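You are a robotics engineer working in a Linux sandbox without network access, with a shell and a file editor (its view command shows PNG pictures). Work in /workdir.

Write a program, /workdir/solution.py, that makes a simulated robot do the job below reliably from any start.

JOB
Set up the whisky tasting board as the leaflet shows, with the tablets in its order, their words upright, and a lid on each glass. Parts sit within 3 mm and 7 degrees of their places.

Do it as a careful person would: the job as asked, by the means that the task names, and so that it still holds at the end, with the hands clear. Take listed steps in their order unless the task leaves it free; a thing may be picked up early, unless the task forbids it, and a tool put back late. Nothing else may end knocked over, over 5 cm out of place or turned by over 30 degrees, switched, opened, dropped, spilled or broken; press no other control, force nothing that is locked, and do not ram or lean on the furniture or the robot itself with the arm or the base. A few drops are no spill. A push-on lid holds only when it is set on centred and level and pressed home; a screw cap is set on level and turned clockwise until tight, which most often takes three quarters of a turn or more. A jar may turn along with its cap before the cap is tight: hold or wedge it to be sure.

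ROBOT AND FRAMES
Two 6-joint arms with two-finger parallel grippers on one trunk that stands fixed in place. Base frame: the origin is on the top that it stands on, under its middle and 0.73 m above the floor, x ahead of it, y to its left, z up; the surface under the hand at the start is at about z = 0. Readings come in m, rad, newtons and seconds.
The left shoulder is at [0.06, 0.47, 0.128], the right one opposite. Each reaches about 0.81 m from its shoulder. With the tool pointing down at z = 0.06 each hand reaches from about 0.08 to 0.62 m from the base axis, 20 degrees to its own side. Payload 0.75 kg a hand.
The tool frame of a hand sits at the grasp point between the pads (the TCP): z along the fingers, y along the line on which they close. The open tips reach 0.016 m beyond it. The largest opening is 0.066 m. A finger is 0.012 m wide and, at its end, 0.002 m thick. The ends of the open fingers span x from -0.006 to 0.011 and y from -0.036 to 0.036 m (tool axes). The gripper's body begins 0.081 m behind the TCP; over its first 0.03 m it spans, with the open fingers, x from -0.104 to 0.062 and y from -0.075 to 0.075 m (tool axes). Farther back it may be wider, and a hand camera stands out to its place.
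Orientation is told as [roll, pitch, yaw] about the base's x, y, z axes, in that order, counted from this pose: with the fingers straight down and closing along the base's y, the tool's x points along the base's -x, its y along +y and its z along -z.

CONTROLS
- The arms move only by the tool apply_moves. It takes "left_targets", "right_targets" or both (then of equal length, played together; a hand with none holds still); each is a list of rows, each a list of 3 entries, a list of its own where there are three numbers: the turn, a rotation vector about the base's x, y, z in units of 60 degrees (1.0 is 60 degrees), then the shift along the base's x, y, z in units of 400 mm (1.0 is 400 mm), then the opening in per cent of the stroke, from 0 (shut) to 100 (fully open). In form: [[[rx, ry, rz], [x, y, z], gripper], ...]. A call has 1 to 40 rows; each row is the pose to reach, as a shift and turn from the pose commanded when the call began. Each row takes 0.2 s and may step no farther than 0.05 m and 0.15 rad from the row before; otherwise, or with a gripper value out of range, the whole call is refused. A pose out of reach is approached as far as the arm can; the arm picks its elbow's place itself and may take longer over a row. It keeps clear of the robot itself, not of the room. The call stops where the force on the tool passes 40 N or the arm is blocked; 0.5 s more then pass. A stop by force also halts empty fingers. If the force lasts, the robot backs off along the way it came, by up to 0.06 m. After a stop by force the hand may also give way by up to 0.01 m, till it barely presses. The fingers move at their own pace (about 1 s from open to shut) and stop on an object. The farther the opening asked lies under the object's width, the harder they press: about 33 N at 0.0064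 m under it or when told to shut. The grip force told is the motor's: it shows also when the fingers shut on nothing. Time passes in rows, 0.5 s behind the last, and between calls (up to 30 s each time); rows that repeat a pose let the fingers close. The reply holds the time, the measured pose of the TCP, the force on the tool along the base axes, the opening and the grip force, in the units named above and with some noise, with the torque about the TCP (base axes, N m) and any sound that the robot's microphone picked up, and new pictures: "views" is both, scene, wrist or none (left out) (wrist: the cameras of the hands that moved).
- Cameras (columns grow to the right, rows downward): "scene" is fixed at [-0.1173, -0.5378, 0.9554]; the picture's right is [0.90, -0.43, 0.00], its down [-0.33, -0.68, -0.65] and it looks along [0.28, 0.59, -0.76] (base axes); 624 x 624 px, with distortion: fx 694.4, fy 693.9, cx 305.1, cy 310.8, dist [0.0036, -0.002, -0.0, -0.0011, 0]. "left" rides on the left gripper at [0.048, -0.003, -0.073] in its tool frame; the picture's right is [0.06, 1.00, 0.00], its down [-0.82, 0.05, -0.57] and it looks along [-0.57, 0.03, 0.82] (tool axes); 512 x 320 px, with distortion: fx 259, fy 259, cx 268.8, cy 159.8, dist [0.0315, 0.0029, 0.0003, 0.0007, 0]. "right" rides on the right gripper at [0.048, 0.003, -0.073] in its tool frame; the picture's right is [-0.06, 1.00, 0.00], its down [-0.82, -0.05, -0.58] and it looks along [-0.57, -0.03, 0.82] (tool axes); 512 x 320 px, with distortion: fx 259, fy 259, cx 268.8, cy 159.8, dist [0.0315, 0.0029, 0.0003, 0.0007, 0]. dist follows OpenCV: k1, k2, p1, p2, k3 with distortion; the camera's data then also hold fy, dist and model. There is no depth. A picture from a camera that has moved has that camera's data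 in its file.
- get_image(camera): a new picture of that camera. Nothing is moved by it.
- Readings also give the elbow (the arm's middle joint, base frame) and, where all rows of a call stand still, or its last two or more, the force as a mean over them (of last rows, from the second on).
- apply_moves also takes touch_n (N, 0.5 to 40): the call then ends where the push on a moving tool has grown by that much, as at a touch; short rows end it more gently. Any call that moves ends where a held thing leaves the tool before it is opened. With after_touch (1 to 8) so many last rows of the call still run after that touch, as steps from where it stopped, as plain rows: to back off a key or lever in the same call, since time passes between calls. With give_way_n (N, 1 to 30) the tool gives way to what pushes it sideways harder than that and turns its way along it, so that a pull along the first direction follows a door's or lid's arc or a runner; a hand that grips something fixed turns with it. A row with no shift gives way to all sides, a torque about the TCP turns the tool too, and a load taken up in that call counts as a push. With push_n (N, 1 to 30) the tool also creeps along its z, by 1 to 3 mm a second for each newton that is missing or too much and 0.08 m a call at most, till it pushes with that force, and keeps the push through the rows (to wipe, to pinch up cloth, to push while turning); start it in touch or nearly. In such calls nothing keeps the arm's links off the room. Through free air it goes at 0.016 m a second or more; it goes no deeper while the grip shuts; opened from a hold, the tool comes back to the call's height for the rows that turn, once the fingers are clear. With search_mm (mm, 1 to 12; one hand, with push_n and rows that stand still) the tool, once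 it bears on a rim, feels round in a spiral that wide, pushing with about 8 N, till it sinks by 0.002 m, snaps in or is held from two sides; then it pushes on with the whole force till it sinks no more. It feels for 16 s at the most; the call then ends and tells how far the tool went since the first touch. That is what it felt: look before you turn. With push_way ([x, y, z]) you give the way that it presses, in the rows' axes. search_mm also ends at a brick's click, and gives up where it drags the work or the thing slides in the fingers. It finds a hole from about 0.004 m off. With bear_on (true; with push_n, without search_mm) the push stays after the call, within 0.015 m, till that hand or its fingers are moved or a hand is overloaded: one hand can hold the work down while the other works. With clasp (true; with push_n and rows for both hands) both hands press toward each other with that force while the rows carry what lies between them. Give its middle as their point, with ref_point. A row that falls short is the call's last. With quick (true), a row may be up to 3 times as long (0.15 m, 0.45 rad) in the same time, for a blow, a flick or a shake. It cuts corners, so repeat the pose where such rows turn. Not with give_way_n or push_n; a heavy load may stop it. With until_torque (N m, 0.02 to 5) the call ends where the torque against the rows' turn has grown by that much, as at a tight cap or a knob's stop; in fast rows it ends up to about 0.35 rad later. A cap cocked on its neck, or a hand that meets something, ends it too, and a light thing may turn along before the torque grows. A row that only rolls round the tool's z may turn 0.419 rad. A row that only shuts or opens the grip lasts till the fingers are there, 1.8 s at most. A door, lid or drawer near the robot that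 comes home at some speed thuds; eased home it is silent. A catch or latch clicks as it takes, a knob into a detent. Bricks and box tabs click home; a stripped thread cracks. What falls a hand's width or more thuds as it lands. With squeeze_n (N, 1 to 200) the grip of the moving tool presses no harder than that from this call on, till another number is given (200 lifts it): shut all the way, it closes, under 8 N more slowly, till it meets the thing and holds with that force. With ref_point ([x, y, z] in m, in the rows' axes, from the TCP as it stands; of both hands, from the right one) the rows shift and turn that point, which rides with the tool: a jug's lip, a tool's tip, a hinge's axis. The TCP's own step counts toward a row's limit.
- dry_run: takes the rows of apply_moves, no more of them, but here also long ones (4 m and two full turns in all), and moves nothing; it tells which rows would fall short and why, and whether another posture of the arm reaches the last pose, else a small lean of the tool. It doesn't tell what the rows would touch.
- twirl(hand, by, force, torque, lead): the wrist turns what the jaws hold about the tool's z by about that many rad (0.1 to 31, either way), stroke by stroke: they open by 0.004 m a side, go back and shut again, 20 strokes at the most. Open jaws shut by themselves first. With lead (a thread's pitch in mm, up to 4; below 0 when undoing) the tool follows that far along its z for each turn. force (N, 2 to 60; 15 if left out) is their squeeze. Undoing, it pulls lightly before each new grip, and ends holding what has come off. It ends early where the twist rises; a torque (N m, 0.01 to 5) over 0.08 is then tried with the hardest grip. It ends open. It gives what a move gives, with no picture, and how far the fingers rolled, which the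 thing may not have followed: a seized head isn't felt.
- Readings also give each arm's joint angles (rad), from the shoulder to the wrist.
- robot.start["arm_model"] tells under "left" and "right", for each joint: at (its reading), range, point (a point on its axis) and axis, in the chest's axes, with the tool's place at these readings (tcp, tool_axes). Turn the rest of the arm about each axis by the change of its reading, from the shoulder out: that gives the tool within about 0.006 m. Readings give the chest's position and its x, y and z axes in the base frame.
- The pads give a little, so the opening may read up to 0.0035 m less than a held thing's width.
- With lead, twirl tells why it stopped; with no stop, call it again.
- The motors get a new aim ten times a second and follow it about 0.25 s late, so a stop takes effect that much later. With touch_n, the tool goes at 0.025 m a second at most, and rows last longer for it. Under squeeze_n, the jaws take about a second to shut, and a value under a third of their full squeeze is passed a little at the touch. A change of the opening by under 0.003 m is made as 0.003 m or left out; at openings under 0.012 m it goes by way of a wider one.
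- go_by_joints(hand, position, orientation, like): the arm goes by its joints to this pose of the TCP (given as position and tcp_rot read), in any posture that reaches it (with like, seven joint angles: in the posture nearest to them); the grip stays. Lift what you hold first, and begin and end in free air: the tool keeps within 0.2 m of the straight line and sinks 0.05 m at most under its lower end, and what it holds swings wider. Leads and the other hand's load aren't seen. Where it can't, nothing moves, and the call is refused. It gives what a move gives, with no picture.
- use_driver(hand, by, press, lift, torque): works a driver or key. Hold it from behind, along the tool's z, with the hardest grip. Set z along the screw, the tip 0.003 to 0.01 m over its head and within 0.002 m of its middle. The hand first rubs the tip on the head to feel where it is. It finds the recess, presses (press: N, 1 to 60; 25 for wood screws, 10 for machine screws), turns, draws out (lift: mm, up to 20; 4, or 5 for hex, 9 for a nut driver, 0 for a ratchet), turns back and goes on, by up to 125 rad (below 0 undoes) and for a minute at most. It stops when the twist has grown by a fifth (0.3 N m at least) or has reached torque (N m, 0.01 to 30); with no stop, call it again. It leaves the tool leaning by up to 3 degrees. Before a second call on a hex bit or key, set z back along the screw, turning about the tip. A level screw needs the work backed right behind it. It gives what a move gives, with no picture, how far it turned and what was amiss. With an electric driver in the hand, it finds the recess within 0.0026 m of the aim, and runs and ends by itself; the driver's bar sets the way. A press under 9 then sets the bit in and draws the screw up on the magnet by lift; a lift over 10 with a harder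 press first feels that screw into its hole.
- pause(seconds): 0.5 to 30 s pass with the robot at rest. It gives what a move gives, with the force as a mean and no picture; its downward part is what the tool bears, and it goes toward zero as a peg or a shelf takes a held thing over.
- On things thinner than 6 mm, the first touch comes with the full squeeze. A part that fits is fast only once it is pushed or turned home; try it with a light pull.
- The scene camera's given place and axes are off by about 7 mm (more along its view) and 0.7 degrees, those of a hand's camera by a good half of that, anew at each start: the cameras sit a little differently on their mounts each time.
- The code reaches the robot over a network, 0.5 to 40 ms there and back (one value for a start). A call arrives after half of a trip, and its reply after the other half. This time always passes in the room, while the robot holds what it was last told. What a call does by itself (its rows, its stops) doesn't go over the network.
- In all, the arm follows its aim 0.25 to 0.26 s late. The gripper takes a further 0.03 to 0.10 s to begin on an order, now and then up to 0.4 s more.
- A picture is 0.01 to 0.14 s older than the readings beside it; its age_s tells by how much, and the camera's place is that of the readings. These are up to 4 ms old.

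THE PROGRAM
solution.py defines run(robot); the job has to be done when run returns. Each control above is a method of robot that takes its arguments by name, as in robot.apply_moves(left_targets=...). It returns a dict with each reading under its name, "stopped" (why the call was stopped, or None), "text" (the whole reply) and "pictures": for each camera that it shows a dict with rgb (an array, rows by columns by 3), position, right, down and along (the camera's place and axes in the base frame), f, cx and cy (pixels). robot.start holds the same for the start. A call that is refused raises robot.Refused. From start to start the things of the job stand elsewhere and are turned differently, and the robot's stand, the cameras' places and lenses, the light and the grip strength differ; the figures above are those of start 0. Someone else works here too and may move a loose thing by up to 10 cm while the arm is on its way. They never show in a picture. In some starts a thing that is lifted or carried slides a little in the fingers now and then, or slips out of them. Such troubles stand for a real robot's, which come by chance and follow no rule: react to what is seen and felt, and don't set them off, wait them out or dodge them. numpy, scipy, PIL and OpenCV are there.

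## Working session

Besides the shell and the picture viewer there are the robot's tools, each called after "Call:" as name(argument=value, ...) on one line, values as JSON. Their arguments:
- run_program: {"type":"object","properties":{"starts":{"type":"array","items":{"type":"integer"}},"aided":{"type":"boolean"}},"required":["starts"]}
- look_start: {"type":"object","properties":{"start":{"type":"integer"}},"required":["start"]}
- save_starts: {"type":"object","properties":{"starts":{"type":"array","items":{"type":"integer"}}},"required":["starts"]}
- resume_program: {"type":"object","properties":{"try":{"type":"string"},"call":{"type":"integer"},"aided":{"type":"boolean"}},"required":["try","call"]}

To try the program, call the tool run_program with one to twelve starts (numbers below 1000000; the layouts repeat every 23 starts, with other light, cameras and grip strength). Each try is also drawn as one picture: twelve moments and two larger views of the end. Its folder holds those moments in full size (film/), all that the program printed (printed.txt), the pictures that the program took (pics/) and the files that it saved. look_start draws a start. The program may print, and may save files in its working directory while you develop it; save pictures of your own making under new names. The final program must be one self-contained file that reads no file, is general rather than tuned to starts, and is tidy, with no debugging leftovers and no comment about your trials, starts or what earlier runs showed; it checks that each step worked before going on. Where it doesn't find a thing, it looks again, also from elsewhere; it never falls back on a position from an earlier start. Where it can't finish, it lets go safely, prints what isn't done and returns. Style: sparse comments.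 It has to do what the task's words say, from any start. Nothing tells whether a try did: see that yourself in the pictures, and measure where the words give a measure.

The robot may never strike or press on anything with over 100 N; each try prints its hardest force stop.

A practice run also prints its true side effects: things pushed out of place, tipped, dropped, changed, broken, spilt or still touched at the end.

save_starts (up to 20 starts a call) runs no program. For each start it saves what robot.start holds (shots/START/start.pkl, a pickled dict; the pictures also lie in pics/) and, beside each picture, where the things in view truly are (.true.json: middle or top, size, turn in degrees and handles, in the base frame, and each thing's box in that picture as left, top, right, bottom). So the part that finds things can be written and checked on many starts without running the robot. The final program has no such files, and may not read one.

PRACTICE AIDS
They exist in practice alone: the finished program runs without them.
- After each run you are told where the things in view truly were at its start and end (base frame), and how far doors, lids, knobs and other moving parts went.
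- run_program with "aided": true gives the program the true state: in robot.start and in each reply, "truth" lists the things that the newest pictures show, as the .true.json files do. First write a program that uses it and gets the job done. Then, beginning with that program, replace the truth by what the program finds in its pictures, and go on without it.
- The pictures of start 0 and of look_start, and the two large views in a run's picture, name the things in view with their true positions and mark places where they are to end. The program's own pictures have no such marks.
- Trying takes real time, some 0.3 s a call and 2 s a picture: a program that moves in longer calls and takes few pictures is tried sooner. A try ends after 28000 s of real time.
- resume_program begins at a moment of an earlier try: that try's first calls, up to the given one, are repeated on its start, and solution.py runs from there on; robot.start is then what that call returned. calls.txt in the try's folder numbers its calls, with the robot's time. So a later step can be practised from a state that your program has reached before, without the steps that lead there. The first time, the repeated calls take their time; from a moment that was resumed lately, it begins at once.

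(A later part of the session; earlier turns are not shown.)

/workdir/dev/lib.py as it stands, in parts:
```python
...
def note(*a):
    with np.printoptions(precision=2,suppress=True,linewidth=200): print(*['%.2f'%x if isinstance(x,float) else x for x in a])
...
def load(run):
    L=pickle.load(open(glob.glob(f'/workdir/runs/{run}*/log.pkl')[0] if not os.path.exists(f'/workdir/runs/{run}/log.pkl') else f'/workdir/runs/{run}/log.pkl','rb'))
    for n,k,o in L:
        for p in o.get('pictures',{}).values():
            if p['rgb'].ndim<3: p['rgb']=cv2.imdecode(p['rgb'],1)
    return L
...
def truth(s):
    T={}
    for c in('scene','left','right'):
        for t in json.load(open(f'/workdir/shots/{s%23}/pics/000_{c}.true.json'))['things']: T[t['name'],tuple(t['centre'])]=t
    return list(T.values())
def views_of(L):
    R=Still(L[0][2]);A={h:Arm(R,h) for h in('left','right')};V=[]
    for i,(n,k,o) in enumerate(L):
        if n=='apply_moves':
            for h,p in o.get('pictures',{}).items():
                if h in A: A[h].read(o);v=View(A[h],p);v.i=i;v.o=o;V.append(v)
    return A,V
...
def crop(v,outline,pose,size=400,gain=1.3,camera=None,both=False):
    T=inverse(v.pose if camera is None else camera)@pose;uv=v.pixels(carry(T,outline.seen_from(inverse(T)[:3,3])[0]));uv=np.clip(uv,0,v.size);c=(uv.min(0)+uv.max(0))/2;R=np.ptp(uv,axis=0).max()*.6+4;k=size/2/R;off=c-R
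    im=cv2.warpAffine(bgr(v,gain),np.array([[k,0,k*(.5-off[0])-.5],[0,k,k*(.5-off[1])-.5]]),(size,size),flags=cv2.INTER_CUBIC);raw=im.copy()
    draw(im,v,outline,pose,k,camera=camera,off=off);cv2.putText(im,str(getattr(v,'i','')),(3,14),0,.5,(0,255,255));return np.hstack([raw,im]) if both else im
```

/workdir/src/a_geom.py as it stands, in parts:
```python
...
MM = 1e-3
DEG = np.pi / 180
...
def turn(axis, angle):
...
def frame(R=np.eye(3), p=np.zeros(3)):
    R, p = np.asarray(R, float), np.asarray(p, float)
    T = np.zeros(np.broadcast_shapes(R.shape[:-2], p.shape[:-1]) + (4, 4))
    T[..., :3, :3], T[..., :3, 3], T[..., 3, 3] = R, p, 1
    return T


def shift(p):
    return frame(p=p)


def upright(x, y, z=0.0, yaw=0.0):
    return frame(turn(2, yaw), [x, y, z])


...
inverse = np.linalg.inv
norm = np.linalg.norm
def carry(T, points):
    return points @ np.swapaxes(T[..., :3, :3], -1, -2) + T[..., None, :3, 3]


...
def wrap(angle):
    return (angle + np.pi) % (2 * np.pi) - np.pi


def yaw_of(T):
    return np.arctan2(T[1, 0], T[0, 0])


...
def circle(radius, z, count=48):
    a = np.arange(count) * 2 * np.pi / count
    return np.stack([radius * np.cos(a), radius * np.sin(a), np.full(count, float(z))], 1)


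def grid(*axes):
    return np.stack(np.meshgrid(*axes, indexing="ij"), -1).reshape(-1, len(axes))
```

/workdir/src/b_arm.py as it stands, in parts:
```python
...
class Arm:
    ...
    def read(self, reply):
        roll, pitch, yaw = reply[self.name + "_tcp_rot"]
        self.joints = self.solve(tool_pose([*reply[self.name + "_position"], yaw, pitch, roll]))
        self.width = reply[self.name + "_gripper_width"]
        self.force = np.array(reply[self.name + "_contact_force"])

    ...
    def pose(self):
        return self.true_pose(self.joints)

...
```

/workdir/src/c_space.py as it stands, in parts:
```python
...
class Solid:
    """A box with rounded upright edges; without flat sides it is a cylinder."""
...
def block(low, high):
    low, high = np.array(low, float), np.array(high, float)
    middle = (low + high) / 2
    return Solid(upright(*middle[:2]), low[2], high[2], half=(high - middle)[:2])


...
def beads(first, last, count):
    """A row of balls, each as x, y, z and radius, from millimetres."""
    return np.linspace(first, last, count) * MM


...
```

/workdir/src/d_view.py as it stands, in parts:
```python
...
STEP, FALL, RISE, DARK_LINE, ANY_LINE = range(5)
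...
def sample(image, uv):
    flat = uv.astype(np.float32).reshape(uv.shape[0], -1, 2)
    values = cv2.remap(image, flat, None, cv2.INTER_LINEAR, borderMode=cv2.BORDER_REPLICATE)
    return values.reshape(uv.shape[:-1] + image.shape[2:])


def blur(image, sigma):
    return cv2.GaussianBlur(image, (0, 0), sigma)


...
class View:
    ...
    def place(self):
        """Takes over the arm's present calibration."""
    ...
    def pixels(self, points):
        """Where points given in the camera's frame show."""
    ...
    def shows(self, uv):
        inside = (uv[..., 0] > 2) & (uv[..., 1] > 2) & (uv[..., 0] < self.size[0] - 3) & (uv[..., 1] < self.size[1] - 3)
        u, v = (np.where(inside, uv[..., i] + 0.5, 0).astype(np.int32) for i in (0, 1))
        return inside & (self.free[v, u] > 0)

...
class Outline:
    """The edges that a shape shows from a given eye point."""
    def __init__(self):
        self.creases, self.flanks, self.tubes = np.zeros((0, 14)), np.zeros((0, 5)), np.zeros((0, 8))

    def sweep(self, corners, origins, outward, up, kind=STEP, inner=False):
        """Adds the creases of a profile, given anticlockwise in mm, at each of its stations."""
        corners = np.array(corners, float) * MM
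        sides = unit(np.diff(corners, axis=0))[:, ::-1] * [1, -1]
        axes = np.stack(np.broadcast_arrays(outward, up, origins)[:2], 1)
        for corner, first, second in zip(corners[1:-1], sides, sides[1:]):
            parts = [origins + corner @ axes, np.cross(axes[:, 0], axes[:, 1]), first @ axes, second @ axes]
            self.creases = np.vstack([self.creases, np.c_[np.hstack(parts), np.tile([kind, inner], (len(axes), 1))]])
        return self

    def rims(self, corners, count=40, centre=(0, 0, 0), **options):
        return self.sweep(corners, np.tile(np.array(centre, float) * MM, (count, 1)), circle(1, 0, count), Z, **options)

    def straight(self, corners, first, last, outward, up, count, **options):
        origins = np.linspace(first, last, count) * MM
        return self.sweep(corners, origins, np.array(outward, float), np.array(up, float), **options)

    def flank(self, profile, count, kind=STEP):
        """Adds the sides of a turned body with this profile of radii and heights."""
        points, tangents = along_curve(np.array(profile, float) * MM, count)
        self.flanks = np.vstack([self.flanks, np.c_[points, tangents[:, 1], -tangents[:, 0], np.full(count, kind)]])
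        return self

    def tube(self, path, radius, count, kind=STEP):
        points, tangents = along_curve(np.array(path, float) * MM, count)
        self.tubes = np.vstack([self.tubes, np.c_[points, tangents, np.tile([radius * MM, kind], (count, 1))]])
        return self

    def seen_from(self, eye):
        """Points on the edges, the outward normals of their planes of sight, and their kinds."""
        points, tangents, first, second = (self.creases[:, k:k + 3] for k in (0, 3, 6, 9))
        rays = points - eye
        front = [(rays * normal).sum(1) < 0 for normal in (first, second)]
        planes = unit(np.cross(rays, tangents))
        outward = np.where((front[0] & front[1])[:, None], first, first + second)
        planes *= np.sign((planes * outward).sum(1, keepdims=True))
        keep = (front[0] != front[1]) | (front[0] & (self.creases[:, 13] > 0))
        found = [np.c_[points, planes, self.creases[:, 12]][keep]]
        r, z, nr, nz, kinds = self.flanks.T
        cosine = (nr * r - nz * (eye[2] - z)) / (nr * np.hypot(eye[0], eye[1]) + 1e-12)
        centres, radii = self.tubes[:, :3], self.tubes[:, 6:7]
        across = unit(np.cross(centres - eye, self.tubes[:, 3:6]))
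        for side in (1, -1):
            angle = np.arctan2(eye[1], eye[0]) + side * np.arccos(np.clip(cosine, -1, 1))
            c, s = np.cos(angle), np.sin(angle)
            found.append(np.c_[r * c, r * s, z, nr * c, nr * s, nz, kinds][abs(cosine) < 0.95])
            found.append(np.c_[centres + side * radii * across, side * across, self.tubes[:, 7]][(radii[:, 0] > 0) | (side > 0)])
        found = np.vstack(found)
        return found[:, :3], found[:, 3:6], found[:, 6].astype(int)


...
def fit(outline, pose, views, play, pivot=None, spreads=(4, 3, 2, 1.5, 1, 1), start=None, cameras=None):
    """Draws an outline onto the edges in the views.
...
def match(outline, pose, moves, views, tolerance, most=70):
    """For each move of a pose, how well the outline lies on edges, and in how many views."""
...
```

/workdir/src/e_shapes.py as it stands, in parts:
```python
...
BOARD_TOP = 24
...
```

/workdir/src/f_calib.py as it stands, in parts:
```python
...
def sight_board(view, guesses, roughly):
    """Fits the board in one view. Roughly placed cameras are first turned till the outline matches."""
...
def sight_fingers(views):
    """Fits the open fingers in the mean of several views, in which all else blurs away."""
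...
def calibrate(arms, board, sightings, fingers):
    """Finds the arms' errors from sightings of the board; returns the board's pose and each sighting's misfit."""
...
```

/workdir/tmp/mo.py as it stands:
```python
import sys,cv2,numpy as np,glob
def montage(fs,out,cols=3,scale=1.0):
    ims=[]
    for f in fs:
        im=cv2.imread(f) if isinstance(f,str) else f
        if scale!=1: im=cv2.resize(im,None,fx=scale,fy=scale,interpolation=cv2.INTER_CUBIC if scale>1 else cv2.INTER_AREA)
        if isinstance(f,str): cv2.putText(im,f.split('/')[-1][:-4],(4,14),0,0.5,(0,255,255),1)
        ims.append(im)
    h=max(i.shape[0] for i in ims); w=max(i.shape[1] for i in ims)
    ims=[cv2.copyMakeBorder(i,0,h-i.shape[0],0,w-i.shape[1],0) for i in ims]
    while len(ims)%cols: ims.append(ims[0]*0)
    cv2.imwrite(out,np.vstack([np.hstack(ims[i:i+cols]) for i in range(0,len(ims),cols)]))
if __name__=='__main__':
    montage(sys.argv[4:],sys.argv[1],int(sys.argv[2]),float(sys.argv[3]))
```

View /workdir/tmp/a.png

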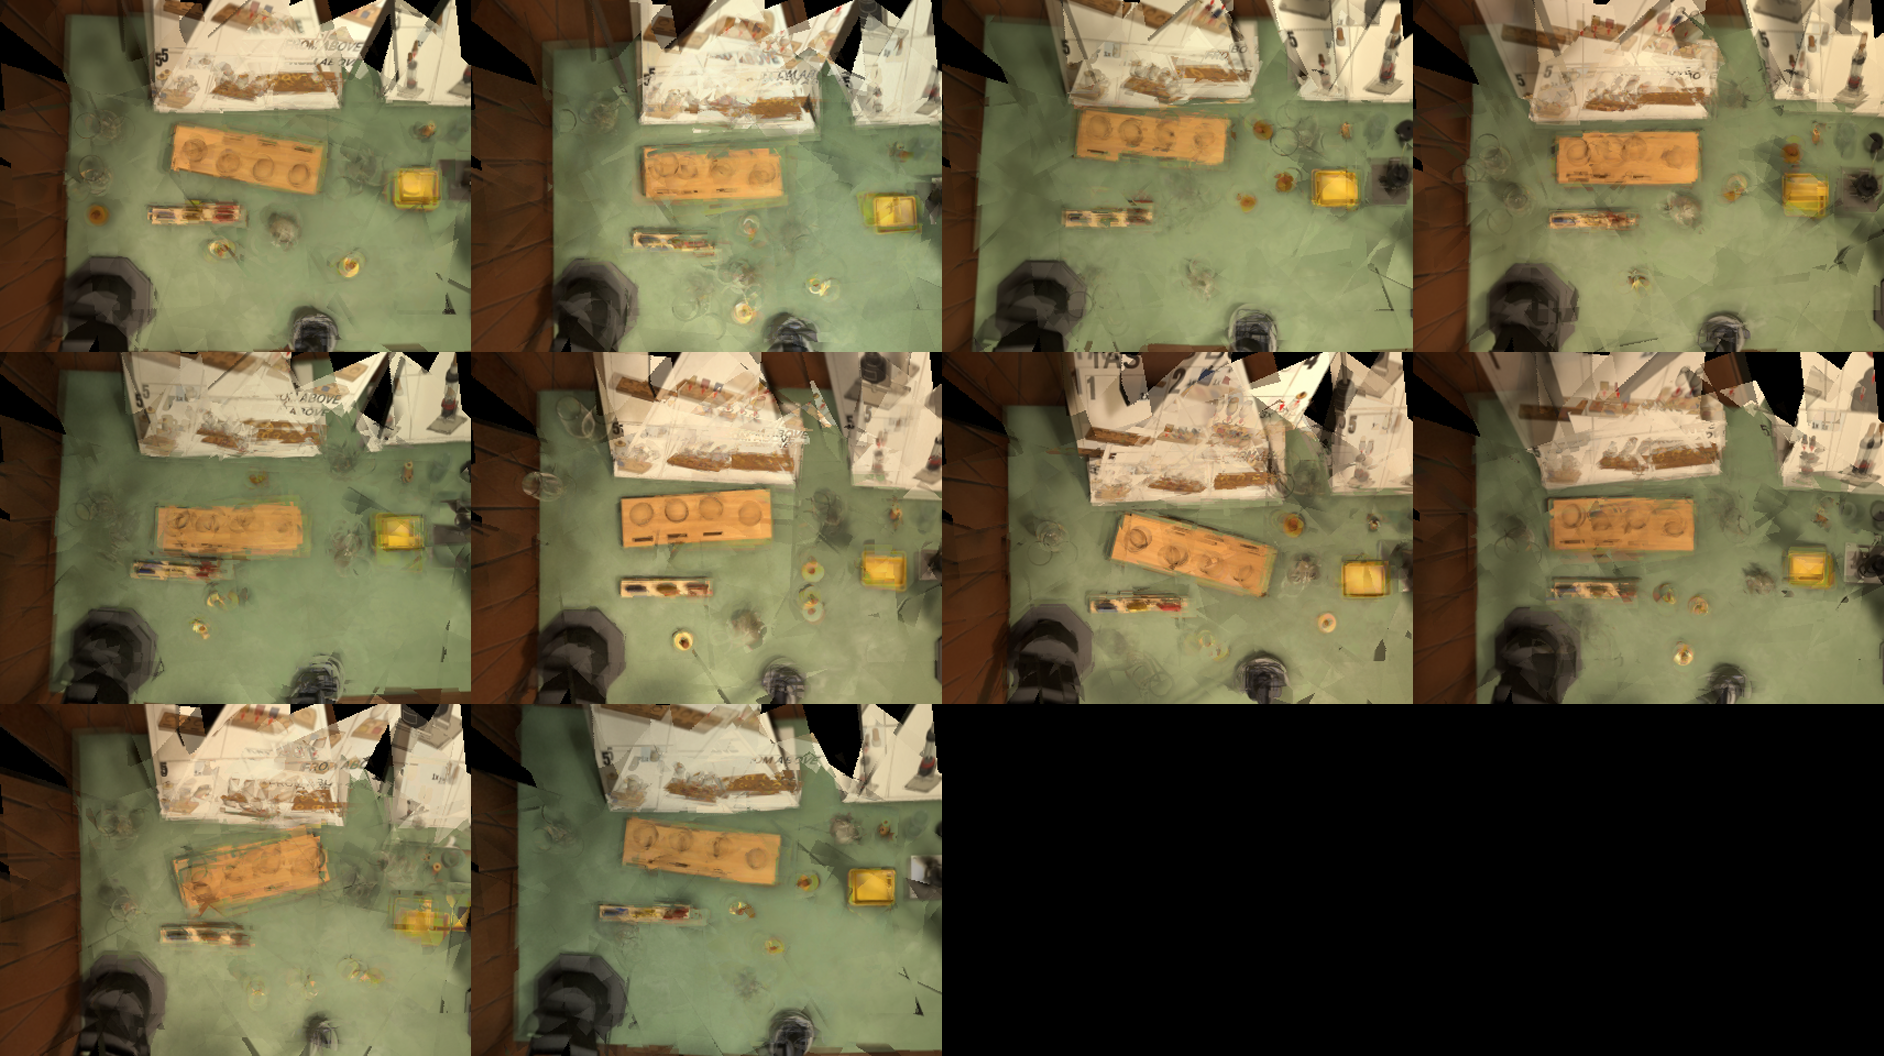

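```bash
cd /workdir && cat >> src/f_calib.py <<'EOF'


# ---------------------------------------------------------------- maps of the table

CELL = 3 * MM
MAP_X, MAP_Y = np.arange(-0.06, 0.78, CELL), np.arange(-0.62, 0.72, CELL)
MAP_XY = grid(MAP_X, MAP_Y).reshape(len(MAP_X), len(MAP_Y), 2)


def hues(colours):
    """Red and blue against green, on a log scale."""
    return np.log((colours[..., ::2] + 6) / (colours[..., 1:2] + 6))


def colours_at(view, points, steepness=0.0):
    """The colours that a view shows at the points, and where it shows them at least so steeply."""
    seen = carry(np.float32(inverse(view.pose)), np.float32(points))
    uv = view.pixels(seen)
    shown = view.shows(uv) & (seen[..., 2] > 0.02) & (view.pose[2, 3] - points[..., 2] > steepness * norm(seen, axis=-1))
    return sample(view.image, uv), shown


def vote(views, height, test):
    """For each cell at this height, in how many views its colour passes the test, and how many show it."""
    points = np.dstack([MAP_XY, np.full(MAP_XY.shape[:2], height)])
    votes, counts = np.zeros((2,) + points.shape[:2], np.float32)
    for view in views:
        colours, shown = colours_at(view, points, 0.55)
        votes += shown * test(view, colours)
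        counts += shown
    return votes, counts


def peaks(scores, spacing, count):
    """The highest cells of a map that lie at least so far apart."""
    scores, found = scores.copy(), []
    for _ in range(count):
        cell = np.unravel_index(scores.argmax(), scores.shape)
        found.append((scores[cell], MAP_XY[cell]))
        scores[norm(MAP_XY - MAP_XY[cell], axis=-1) < spacing] = -np.inf
    return found


def is_wood(view, colours):
    red, blue = np.moveaxis(hues(colours), -1, 0)
    return (red > 0.17) & (red < 0.5) & (blue < -0.3) & (colours[..., 0] > 70)


def guess_board(views):
    """The pose of the wooden oblong of the board's size, both ways round."""
    votes, counts = vote(views, BOARD_TOP * MM, is_wood)
    wood = votes / (counts + 0.5)
    ticks = np.arange(-70, 71) * CELL
    best = (-np.inf,)
    for yaw in np.arange(0, 180, 4) * DEG:
        along, across = abs(grid(ticks, ticks) @ turn(2, yaw)[:2, :2]).T.reshape(2, len(ticks), -1)
        inside = (along < 0.17) & (across < 0.056)
        around = (along < 0.2) & (across < 0.086) & ~inside
        score, xy = peaks(cv2.filter2D(wood, -1, inside / inside.sum() - around / around.sum()), 0, 1)[0]
        best = max(best, (score, *xy, yaw))
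    note("board guess", np.array(best))
    return [upright(*best[1:3], 0, best[3] + flip) for flip in (0, np.pi)]
EOF
cat > tmp/s2.py <<'EOF'
exec(open('dev/lib.py').read())
import warnings;warnings.simplefilter('ignore')
def ortho(views,z):
    P=np.dstack([MAP_XY,np.full(MAP_XY.shape[:2],z)]);C=[]
    for v in views:
        c,ok=colours_at(v,P,.55);C.append(np.where(ok[...,None],c,np.nan))
    return np.nan_to_num(np.nanmedian(C,0))[::-1,::-1,::-1].astype(np.uint8).copy()
ims=[];out={}
for k in(25,26,28,31,32,36,37,38,40,44):
    A,V=views_of(load(f'010_start{k}'));arms=list(A.values());t=time.time()
    G=guess_board(V[:19]);R=[sight_board(v,G,True) for v in V[:19]]
    for v in V: v.maps={}
    flips=[r[0] for r in R];flip=int(flips.count(1)>flips.count(0));S=[r[1] for r in R if r[0]==flip]+[sight_board(v,[G[flip]],True)[1] for v in V[19:]];S=[s for s in S if s]
    F=[sight_fingers([v for v in V if v.arm is a]) for a in arms];B,m=calibrate(arms,G[flip],S,F);n1=len(S)
    for v in V: v.place();v.maps={}
    S=[s for s in[sight_board(v,[B],False)[1] for v in V] if s];B,m=calibrate(arms,B,S,F)
    for v in V: v.place()
    b=[t for t in truth(k) if t['name']=='tasting board'][0]
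    print(k,''.join('-' if f is None else str(f) for f in flips),n1,len(S),np.percentile(m,[50,90,100]),(B[:2,3]-b['centre'][:2])/MM,wrap(yaw_of(B)-b['yaw']*DEG)/DEG,time.time()-t)
    out[k]=B,{h:(a.offsets,a.mount,a.seat) for h,a in A.items()};ims.append(ortho(V,0.))
pickle.dump(out,open('tmp/cal.pkl','wb'))
montage(ims,'tmp/a.png',3,1.35)
EOF
python3 tmp/s2.py | grep -v fingers
cat >> dev/lib.py <<'EOF'
def survey(k):
    A,V=views_of(load(f'010_start{k}'));B,c=pickle.load(open('/workdir/tmp/cal.pkl','rb'))[k]
    for h,a in A.items(): a.offsets,a.mount,a.seat=c[h]
    for v in V: v.place()
    return A,V,B
SURVEYS=(25,26,28,31,32,36,37,38,40,44)
EOF
```

```text
board guess [0.78 0.39 0.16 1.4 ]
25 000--0-----000000-0 25 25 [1.95 2.29 2.45] [-0.08 -1.41] -0.3067422859359613 4.534090757369995
board guess [0.61 0.35 0.18 1.61]
26 1-----1--1-1-111111 24 25 [1.63 2.03 3.31] [ 4.87 -0.85] 0.05400749393473651 4.3895344734191895
board guess [0.62 0.44 0.24 1.54]
28 -11-----1----111111 23 24 [1.43 2.31 3.31] [ 4.49 -5.47] -0.14407054212155387 4.405375719070435
board guess [0.7  0.39 0.23 1.61]
31 -1-----111111-1--1- 22 25 [1.48 2.39 2.97] [ 4.97 -4.47] -0.29668328449165504 4.437947034835815
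board guess [0.62 0.35 0.2  1.54]
32 1----1--1--111-111- 23 24 [1.33 2.39 3.55] [1.18 1.7 ] -0.12275781773539532 4.339721441268921
board guess [0.77 0.37 0.21 1.61]
36 -1---1--1--11111111 25 25 [1.64 2.26 2.49] [ 1.89 -4.37] -0.6206178554222006 4.433779716491699
board guess [0.69 0.29 0.15 1.33]
37 --000-0-0--00000-0- 25 26 [1.73 2.38 2.95] [-0.48  1.07] 0.1793222084195906 4.227207899093628
board guess [0.66 0.36 0.24 1.54]
38 --------1--111111-1 22 23 [1.53 2.06 2.58] [ 0.53 -0.1 ] -0.3046884534883151 4.476590156555176
board guess [0.55 0.37 0.15 1.75]
40 1--1--1-1--111111-1 25 26 [1.75 2.76 5.09] [-6.79  2.95] 0.8120806187621363 4.405113697052002
board guess [0.72 0.42 0.2  1.47]
44 1--1--1-1--11111111 26 26 [1.67 2.38 2.56] [-5.07  3.14] 1.1413851545886324 4.458896160125732
```

View /workdir/tmp/a.png

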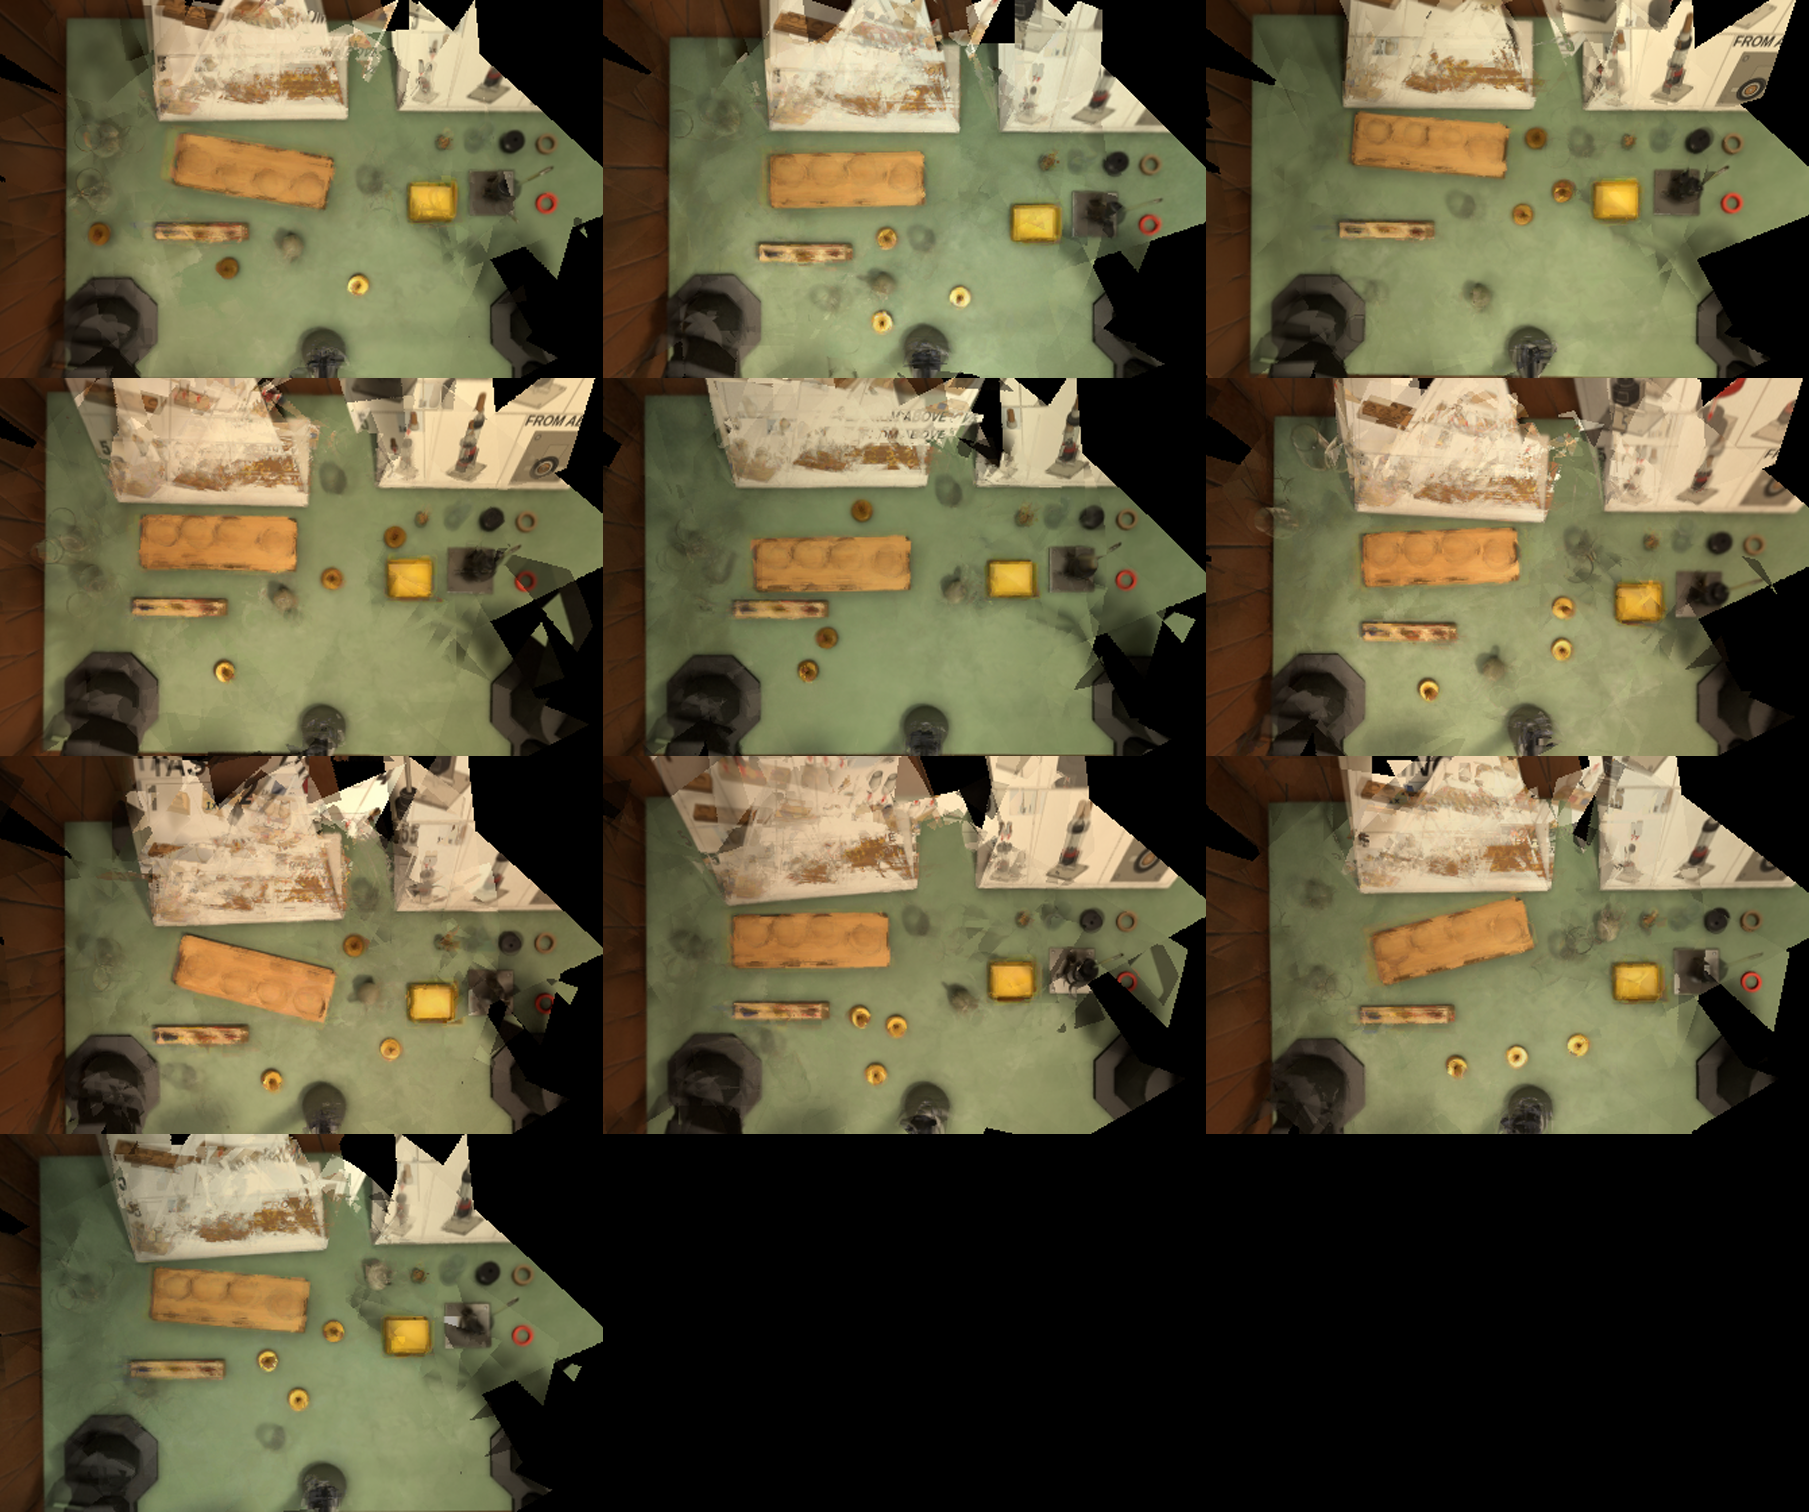

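```bash
cd /workdir && cat >> dev/lib.py <<'EOF'
def calibrated(run,k,upto=10**9):
    A,V=views_of(load(run));arms=list(A.values());b=[t for t in truth(k) if t['name']=='tasting board'][0];TB=upright(*b['centre'][:2],0,b['yaw']*DEG)
    W=[v for v in V if v.width>.06 and v.i<upto];S=[s for s in[sight_board(v,[TB],True)[1] for v in W] if s]
    F=[sight_fingers([v for v in W if v.arm is a]) for a in arms];B,m=calibrate(arms,TB,S,F)
    for v in V: v.place();v.maps={}
    return A,V,B
def plane(views,T,us,vs,med=True):
    P=carry(T,grid(vs,us,[0])[:,[1,0,2]]).reshape(len(vs),len(us),3);C=[]
    for v in views:
        c,ok=colours_at(v,P,-1);C.append(np.where(ok[...,None],c,np.nan))
    return np.nan_to_num(np.nanmedian(C,0))[...,::-1].astype(np.uint8).copy()
import warnings;warnings.simplefilter('ignore')
EOF
cat > tmp/s3.py <<'EOF'
exec(open('dev/lib.py').read())
A,V,B=survey(36)
for z0 in np.arange(0,.42,.04):
    r=[]
    for y in np.arange(.55,.64,.005):
        P=grid(np.arange(.15,.62,.003),[y],np.arange(z0,z0+.05,.002)).reshape(-1,25,3) if 0 else grid(np.arange(.15,.62,.003),[y],z0+np.arange(25)*.002).reshape(-1,25,3);C=[]
        for v in V:
            c,ok=colours_at(v,P,-1);g=np.log(c.mean(-1)+5);g=g-blur(g,4);C.append(np.where(cv2.erode(ok.astype(np.uint8),np.ones((7,7)))>0,g,np.nan))
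        C=np.array(C);n=np.isfinite(C).sum(0);s=np.nansum(C,0);q=np.nansum(C*C,0);r.append(((s*s-q).sum())/((q*(n-1)).sum()+1e-9))
    print('%.2f'%z0,'%.3f'%np.arange(.55,.64,.005)[np.argmax(r)],'%.2f'%max(r))
ims=[]
for k,c in((40,(.577,.16,0)),(32,(.627,.21,0))):
    A,V,B=survey(k);b=[t for t in truth(k) if t['name']=='tasting board'][0];d=B[:2,3]-b['centre'][:2]
    T=upright(c[0]-.097+d[0],c[1]+d[1],0,-90*DEG)@frame(turn(0,63*DEG))
    im=plane([v for v in V if v.pose[0,3]<.45],T,np.arange(-.23,.23,.0005),np.arange(.31,-.02,-.0005));ims.append(im)
A,V,B=calibrated('007_start0',0,28);V={v.i:v for v in V};print(list(V))
def side(v,c,u,W,H,s):
    T=frame(np.stack([u,Z,np.cross(u,Z)],1),[c[0],c[1],0]);im=plane([v],T,np.arange(-W,W,1/s)*MM,np.arange(H,-5,-1/s)*MM);im=np.clip(im*1.3,0,255).astype(np.uint8)
    for k in range(-W//10*10+10,W,10):
        for zz in range(0,H,10): cv2.circle(im,(int((k+W)*s),int((H-zz)*s)),1,(255,0,0) if k and zz else (0,0,255),-1)
    return im
d=B[:2,3]-[.381,.131];ja=np.array([np.cos(113*DEG),np.sin(113*DEG),0]);j=np.array([.225+d[0],-.06+d[1],0])-ja*.0085
ims+=[np.hstack([side(V[i],j,ja,55,85,7.5) for i in(32,)]),plane([V[34]],upright(*j[:2],.068,113*DEG),np.arange(-50,55,1/7.5)*MM,np.arange(42,-42,-1/7.5)*MM)]
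montage(ims,'tmp/a.png',2)
EOF
python3 tmp/s3.py
```

```text
0.00 0.570 0.27
0.04 0.600 0.42
0.08 0.600 0.48
0.12 0.600 0.45
0.16 0.600 0.57
0.20 0.600 0.66
0.24 0.600 0.58
0.28 0.570 0.62
0.32 0.585 0.69
0.36 0.635 0.42
0.40 0.630 0.18
fingers left 1.00 86
fingers right 1.00 89
[2, 3, 4, 5, 6, 7, 8, 9, 10, 11, 12, 13, 15, 16, 17, 18, 19, 20, 21, 22, 23, 24, 25, 26, 28, 29, 30, 31, 32, 33, 34, 35, 36, 37, 38, 39, 40, 41, 43, 44, 45, 46, 48, 49]
```

View /workdir/tmp/a.png

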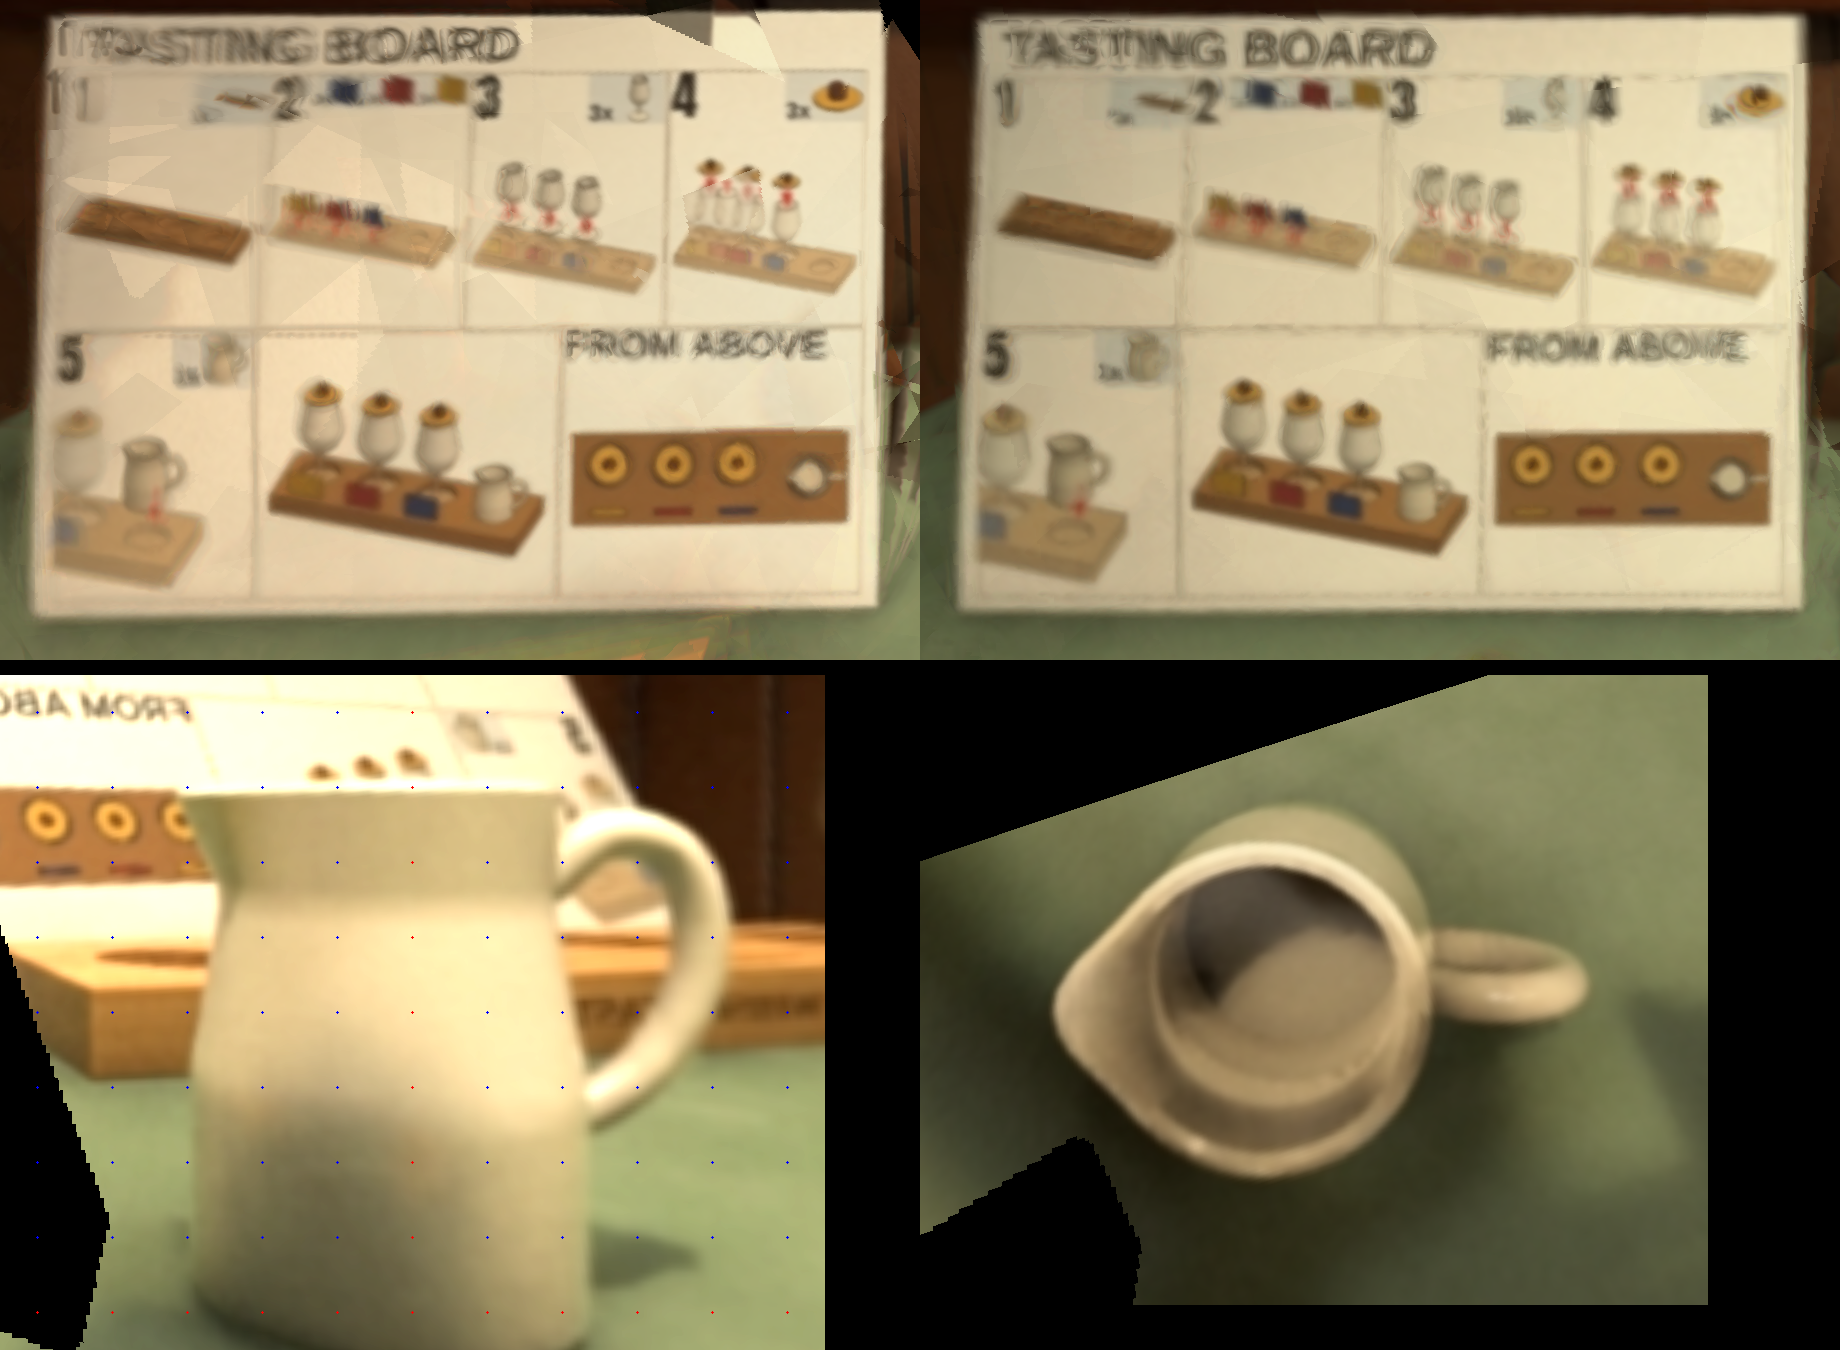

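```bash
cd /workdir && python3 - <<'EOF'
s=open('src/d_view.py').read()
s=s.replace("""np.zeros((0, 14))""","np.zeros((0, 15))")
s=s.replace("""            self.creases = np.vstack([self.creases, np.c_[np.hstack(parts), np.tile([kind, inner], (len(axes), 1))]])
""","""            flags = [kind, inner, first[0] * second[1] > first[1] * second[0]]
            self.creases = np.vstack([self.creases, np.c_[np.hstack(parts), np.tile(flags, (len(axes), 1))]])
""")
s=s.replace("keep = (front[0] != front[1]) | (front[0] & (self.creases[:, 13] > 0))","keep = np.where(front[0] == front[1], front[0] * self.creases[:, 13], self.creases[:, 14]) > 0")
s=s.replace('''"""Adds the creases of a profile, given anticlockwise in mm, at each of its stations."""''','''"""Adds the creases of an anticlockwise profile at each station; inner ones show within the silhouette too."""''')
open('src/d_view.py','w').write(s)
EOF
cat >> src/e_shapes.py <<'EOF'


def ball_ring(radius, z, size, count=8):
    return np.c_[circle(radius, z, count), np.full(count, size)] * MM


class Kind:
    """What the parts of one sort share. A part's origin is the middle of its underside."""
    heading = None
    rests = ()


class Glass(Kind):
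    name = "glass"
    height = 125 * MM
    outline = (Outline().tube(circle(20.2, 124.6, 40)[np.r_[:40, 0]], 0, 60, DARK_LINE)
               .flank([(13, 47), (22, 55), (27.9, 76), (23.6, 100), (20.8, 123)], 20, ANY_LINE))
    solids = [Solid(np.eye(4), 0, 0.1, 0.028), Solid(np.eye(4), 0.1, 0.125, 0.0235)]
    balls = np.vstack([beads((0, 0, 76, 29), (0, 0, 106, 26), 2), beads((0, 0, 15, 8), (0, 0, 45, 16), 2), ball_ring(22, 4, 4, 12)])


class Lid(Kind):
    name = "lid"
    height = 25 * MM
    outline = (Outline().rims([(17, 5), (24, 5), (24, 8), (8, 8)], 48).flank([(8, 10), (8, 22)], 5)
               .rims([(8, 20), (8, 23.5), (6.5, 25), (0, 25)], 20))
    solids = [Solid(np.eye(4), 0, 0.008, 0.024), Solid(np.eye(4), 0, 0.025, 0.008)]
    balls = np.vstack([ball_ring(21, 6, 4, 12), ball_ring(13, 4, 4, 6)])


JUG_LIP = [(22 * np.cos(a), 22 * np.sin(a)) for a in np.radians(np.arange(-120, 121, 30))]
JUG_LIP = np.c_[[(-28, 0), (-26, -4.5), (-19, -12.5)] + JUG_LIP + [(-19, 12.5), (-26, 4.5), (-28, 0)], np.full(15, 67.3)]
JUG_HANDLE = [(26, 0, 62.5), (33, 0, 63.5), (39, 0, 58.5), (41.5, 0, 50), (39, 0, 41), (30, 0, 31)]


class Jug(Kind):
    name = "jug"
    height = 68 * MM
    heading = 2 * np.pi
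    body = Outline().tube(circle(22, 67.3, 24)[np.r_[:24, 0]], 0, 40).flank([(25, 3), (25, 32)], 6)
    outline = (Outline().tube(JUG_LIP, 0, 60).flank([(25, 3), (25, 32)], 8).flank([(24.6, 36), (21.5, 53)], 4)
               .rims([(0, 0), (24, 0), (25, 1.5), (25, 30)], 30).tube(JUG_HANDLE, 3.2, 14))
    solids = [Solid(np.eye(4), 0, 0.068, 0.025), Solid(shift([0.0085, 0, 0]), 0.025, 0.068, 0.005, (0.0315, 0))]
    balls = np.vstack([ball_ring(20, 5, 5, 12), beads((0, 0, 26, 26), (0, 0, 50, 28), 2), beads((33, 0, 38, 10), (36, 0, 58, 10), 2)])


def tablet_outline(bottom):
    """The edges of a tablet that stands this deep in a slot."""
    outline, bevel = Outline(), 0.6

    def section(a, b):
        corners = [(a, -b + bevel), (a, b - bevel), (a - bevel, b), (-a + bevel, b)]
        corners += [(-x, -y) for x, y in corners]
        return corners + corners[:2]

    outline.straight(section(22, 3), (0, 0, bottom + 2), (0, 0, 42), X, Y, 14)
    outline.straight(section(3, 22)[:6 if bottom else None], (-20, 0, 22), (20, 0, 22), Y, Z, 16)
    outline.straight(section(22, 22)[:6 if bottom else None], (0, -1.5, 22), (0, 1.5, 22), X, Z, 2)
    return outline


class Tablet(Kind):
    name = "tablet"
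    height = 44 * MM
    heading = np.pi
    outline = tablet_outline(0)
    standing = tablet_outline(12)
    solids = [Solid(np.eye(4), 0, 0.044, 0, (0.022, 0.003))]
    balls = np.vstack([beads((-18, 0, z, 4), (18, 0, z, 4), 5) for z in (4, 22)])


LEAN = frame(turn(0, 63 * DEG))
LEAFLET = Outline()
for ends in ([(-205, 0, 0), (205, 0, 0)], [(-210, 5, 0), (-210, 292, 0)], [(210, 5, 0), (210, 292, 0)]):
    LEAFLET.tube(carry(LEAN, np.array(ends, float)), 0, 40)
LEAFLET_SOLIDS = [Solid(LEAN @ shift([0, 0.1485, 0]), -0.05, 0.001, 0, (0.21, 0.1485)), block((-0.21, 0.11, 0), (0.21, 0.2, 0.2))]
LEAFLET_TABLETS = np.array([(-76, 61.5, 0), (-47.5, 57.5, 0), (-18.5, 52.5, 0)]) * MM
EOF
cat > src/g_scene.py <<'EOF'


# ---------------------------------------------------------------- finding things

TABLET_TINTS = {"yellow": (0.56, 0.39, 0.05), "red": (0.68, 0.18, 0.14), "blue": (0.2, 0.3, 0.5)}
STANDING_PLAY = (0.2, 0.2, 6, 4, 4, 1.5)


def steep_views(views, point, count=8):
    """The views that show a point best: from above and from near."""
    merits = []
    for view in views:
        seen = carry(inverse(view.pose), point[None])
        steepness = (view.pose[2, 3] - point[2]) / norm(seen)
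        merits.append((seen[0, 2] > 0.02 and steepness > 0.55 and view.shows(view.pixels(seen))[0]) * steepness ** 2 / norm(seen))
    return [views[i] for i in np.argsort(merits)[::-1][:count] if merits[i] > 0]


def scan(outline, poses, views, area, tolerance=2):
    """For each cell of an area, how well the outline matches there in the best of the poses, and which that is."""
    scores, picks = np.zeros(area.shape), np.zeros(area.shape, int)
    for i, j in grid(range(0, area.shape[0], 14), range(0, area.shape[1], 14)):
        tile = np.s_[i:i + 14, j:j + 14]
        cells = MAP_XY[tile][area[tile]]
        if len(cells):
            middle = cells.mean(0)
            moves = shift(np.c_[cells - middle, np.zeros(len(cells))])
            near = steep_views(views, np.r_[middle, outline.seen_from(Z)[0][:, 2].mean() * poses[0][2, 2] + poses[0][2, 3]])
            results = [match(outline, upright(*middle) @ pose, moves, near, tolerance) for pose in poses]
            results = np.array([total / (sight + 0.15 * len(near) + 0.3) for total, sight in results])
            scores[tile][area[tile]], picks[tile][area[tile]] = results.max(0), results.argmax(0)
    return scores, picks


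def headings(count, span=2 * np.pi):
    return [upright(0, 0, 0, yaw) for yaw in np.arange(count) * span / count]
EOF
cat > tmp/s4.py <<'EOF'
exec(open('dev/lib.py').read())
area=(MAP_XY[...,0]>0)&(MAP_XY[...,0]<.62)&(MAP_XY[...,1]>-.3)&(MAP_XY[...,1]<.58);ims=[]
for k in SURVEYS:
    A,V,B=survey(k);tr=truth(k)
    for K,O,n in((Glass,Glass.outline,'glass'),(Lid,Lid.outline,'lid'),(Jug,Jug.body,'jug')):
        t=time.time();sc,_=scan(O,[np.eye(4)],V,area);out=[]
        for s,xy in peaks(sc,.04,5 if n!='jug' else 3):
            d=min(norm(xy-u['centre'][:2]) for u in tr if u['name'].endswith(n) and 'sight' not in u['name'])
            vs=steep_views(V,np.r_[xy,K.height]);T=upright(*xy)
            if K is Jug:
                mv=np.array([T@H@inverse(T) for H in headings(36)]);tot=[match(K.outline,m@T,shift(grid([-.003,0,.003],[-.003,0,.003],[0])),vs,2)[0].max() for m in mv];T=mv[np.argmax(tot)]@T
            f=fit(K.outline,T,vs,STANDING_PLAY,spreads=(3,2,1.5,1,1));out.append('%s%.2f/%.2f'%('*' if d<.018 else ' ',s,f.support))
            if d<.018 and k in(26,40): ims+=[crop(v,K.outline,f.pose,220) for v in vs[:2]]
        print(k,n.ljust(5),'%.1fs'%(time.time()-t),*out)
montage(ims,'tmp/a.png',7)
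EOF
python3 tmp/s4.py
```

```text
25 glass 2.6s *0.58/0.78 *0.57/0.76 *0.55/0.82  0.30/0.45  0.30/0.30
25 lid   4.1s *0.58/0.80 *0.56/0.91 *0.56/0.82  0.32/0.34  0.29/0.43
25 jug   2.2s *0.50/0.84  0.34/0.45  0.33/0.51
26 glass 2.6s *0.58/0.68 *0.58/0.74 *0.57/0.66  0.33/0.22  0.32/0.00
26 lid   4.3s *0.57/0.76 *0.57/0.81 *0.56/0.77  0.32/0.62  0.30/0.42
26 jug   2.4s *0.49/0.80  0.29/0.64  0.27/0.39
28 glass 2.8s *0.62/0.75 *0.60/0.77 *0.57/0.77  0.34/0.18  0.30/0.15
28 lid   4.4s *0.58/0.86 *0.58/0.85 *0.56/0.90  0.30/0.45  0.30/0.63
28 jug   2.3s *0.53/0.79  0.32/0.33  0.32/0.47
31 glass 2.7s *0.58/0.83 *0.57/0.76 *0.55/0.67  0.29/0.21  0.29/0.15
31 lid   4.4s *0.58/0.89 *0.56/0.80 *0.55/0.93  0.32/0.56  0.32/0.63
31 jug   2.5s *0.50/0.85  0.32/0.36  0.29/0.39
32 glass 2.9s *0.56/0.76 *0.55/0.79  0.36/0.13  0.33/0.17  0.31/0.31
32 lid   4.5s *0.58/0.83 *0.57/0.78 *0.56/0.95  0.31/0.64  0.30/0.33
32 jug   2.5s *0.52/0.87  0.31/0.41  0.29/0.39
36 glass 2.8s *0.58/0.72 *0.51/0.73 *0.47/0.83  0.32/0.35  0.32/0.23
36 lid   4.4s *0.58/0.77 *0.56/0.81 *0.56/0.79  0.32/0.41  0.31/0.60
36 jug   2.4s *0.51/0.84  0.34/0.62  0.32/0.59
37 glass 2.8s *0.55/0.67 *0.55/0.87 *0.54/0.65  0.32/0.29  0.32/0.21
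37 lid   4.4s *0.59/0.80 *0.57/0.80 *0.56/0.92  0.33/0.48  0.32/0.41
37 jug   2.6s *0.50/0.83  0.29/0.36  0.29/0.42
38 glass 2.6s *0.60/0.79 *0.58/0.74 *0.56/0.63  0.35/0.20  0.33/0.24
38 lid   4.1s *0.58/0.80 *0.57/0.81 *0.57/0.76  0.32/0.59  0.31/0.38
38 jug   2.2s *0.50/0.83  0.31/0.41  0.29/0.34
40 glass 3.0s *0.60/0.86 *0.59/0.74 *0.58/0.70  0.34/0.26  0.32/0.00
40 lid   4.6s *0.59/0.77 *0.59/0.77 *0.58/0.81  0.31/0.40  0.30/0.55
40 jug   2.7s *0.54/0.86  0.29/0.37  0.27/0.40
44 glass 2.8s *0.60/0.71 *0.59/0.78 *0.55/0.75  0.34/0.17  0.34/0.10
44 lid   4.4s *0.58/0.86 *0.58/0.75 *0.57/0.76  0.32/0.47  0.31/0.61
44 jug   2.5s *0.51/0.80  0.30/0.42  0.29/0.38
```

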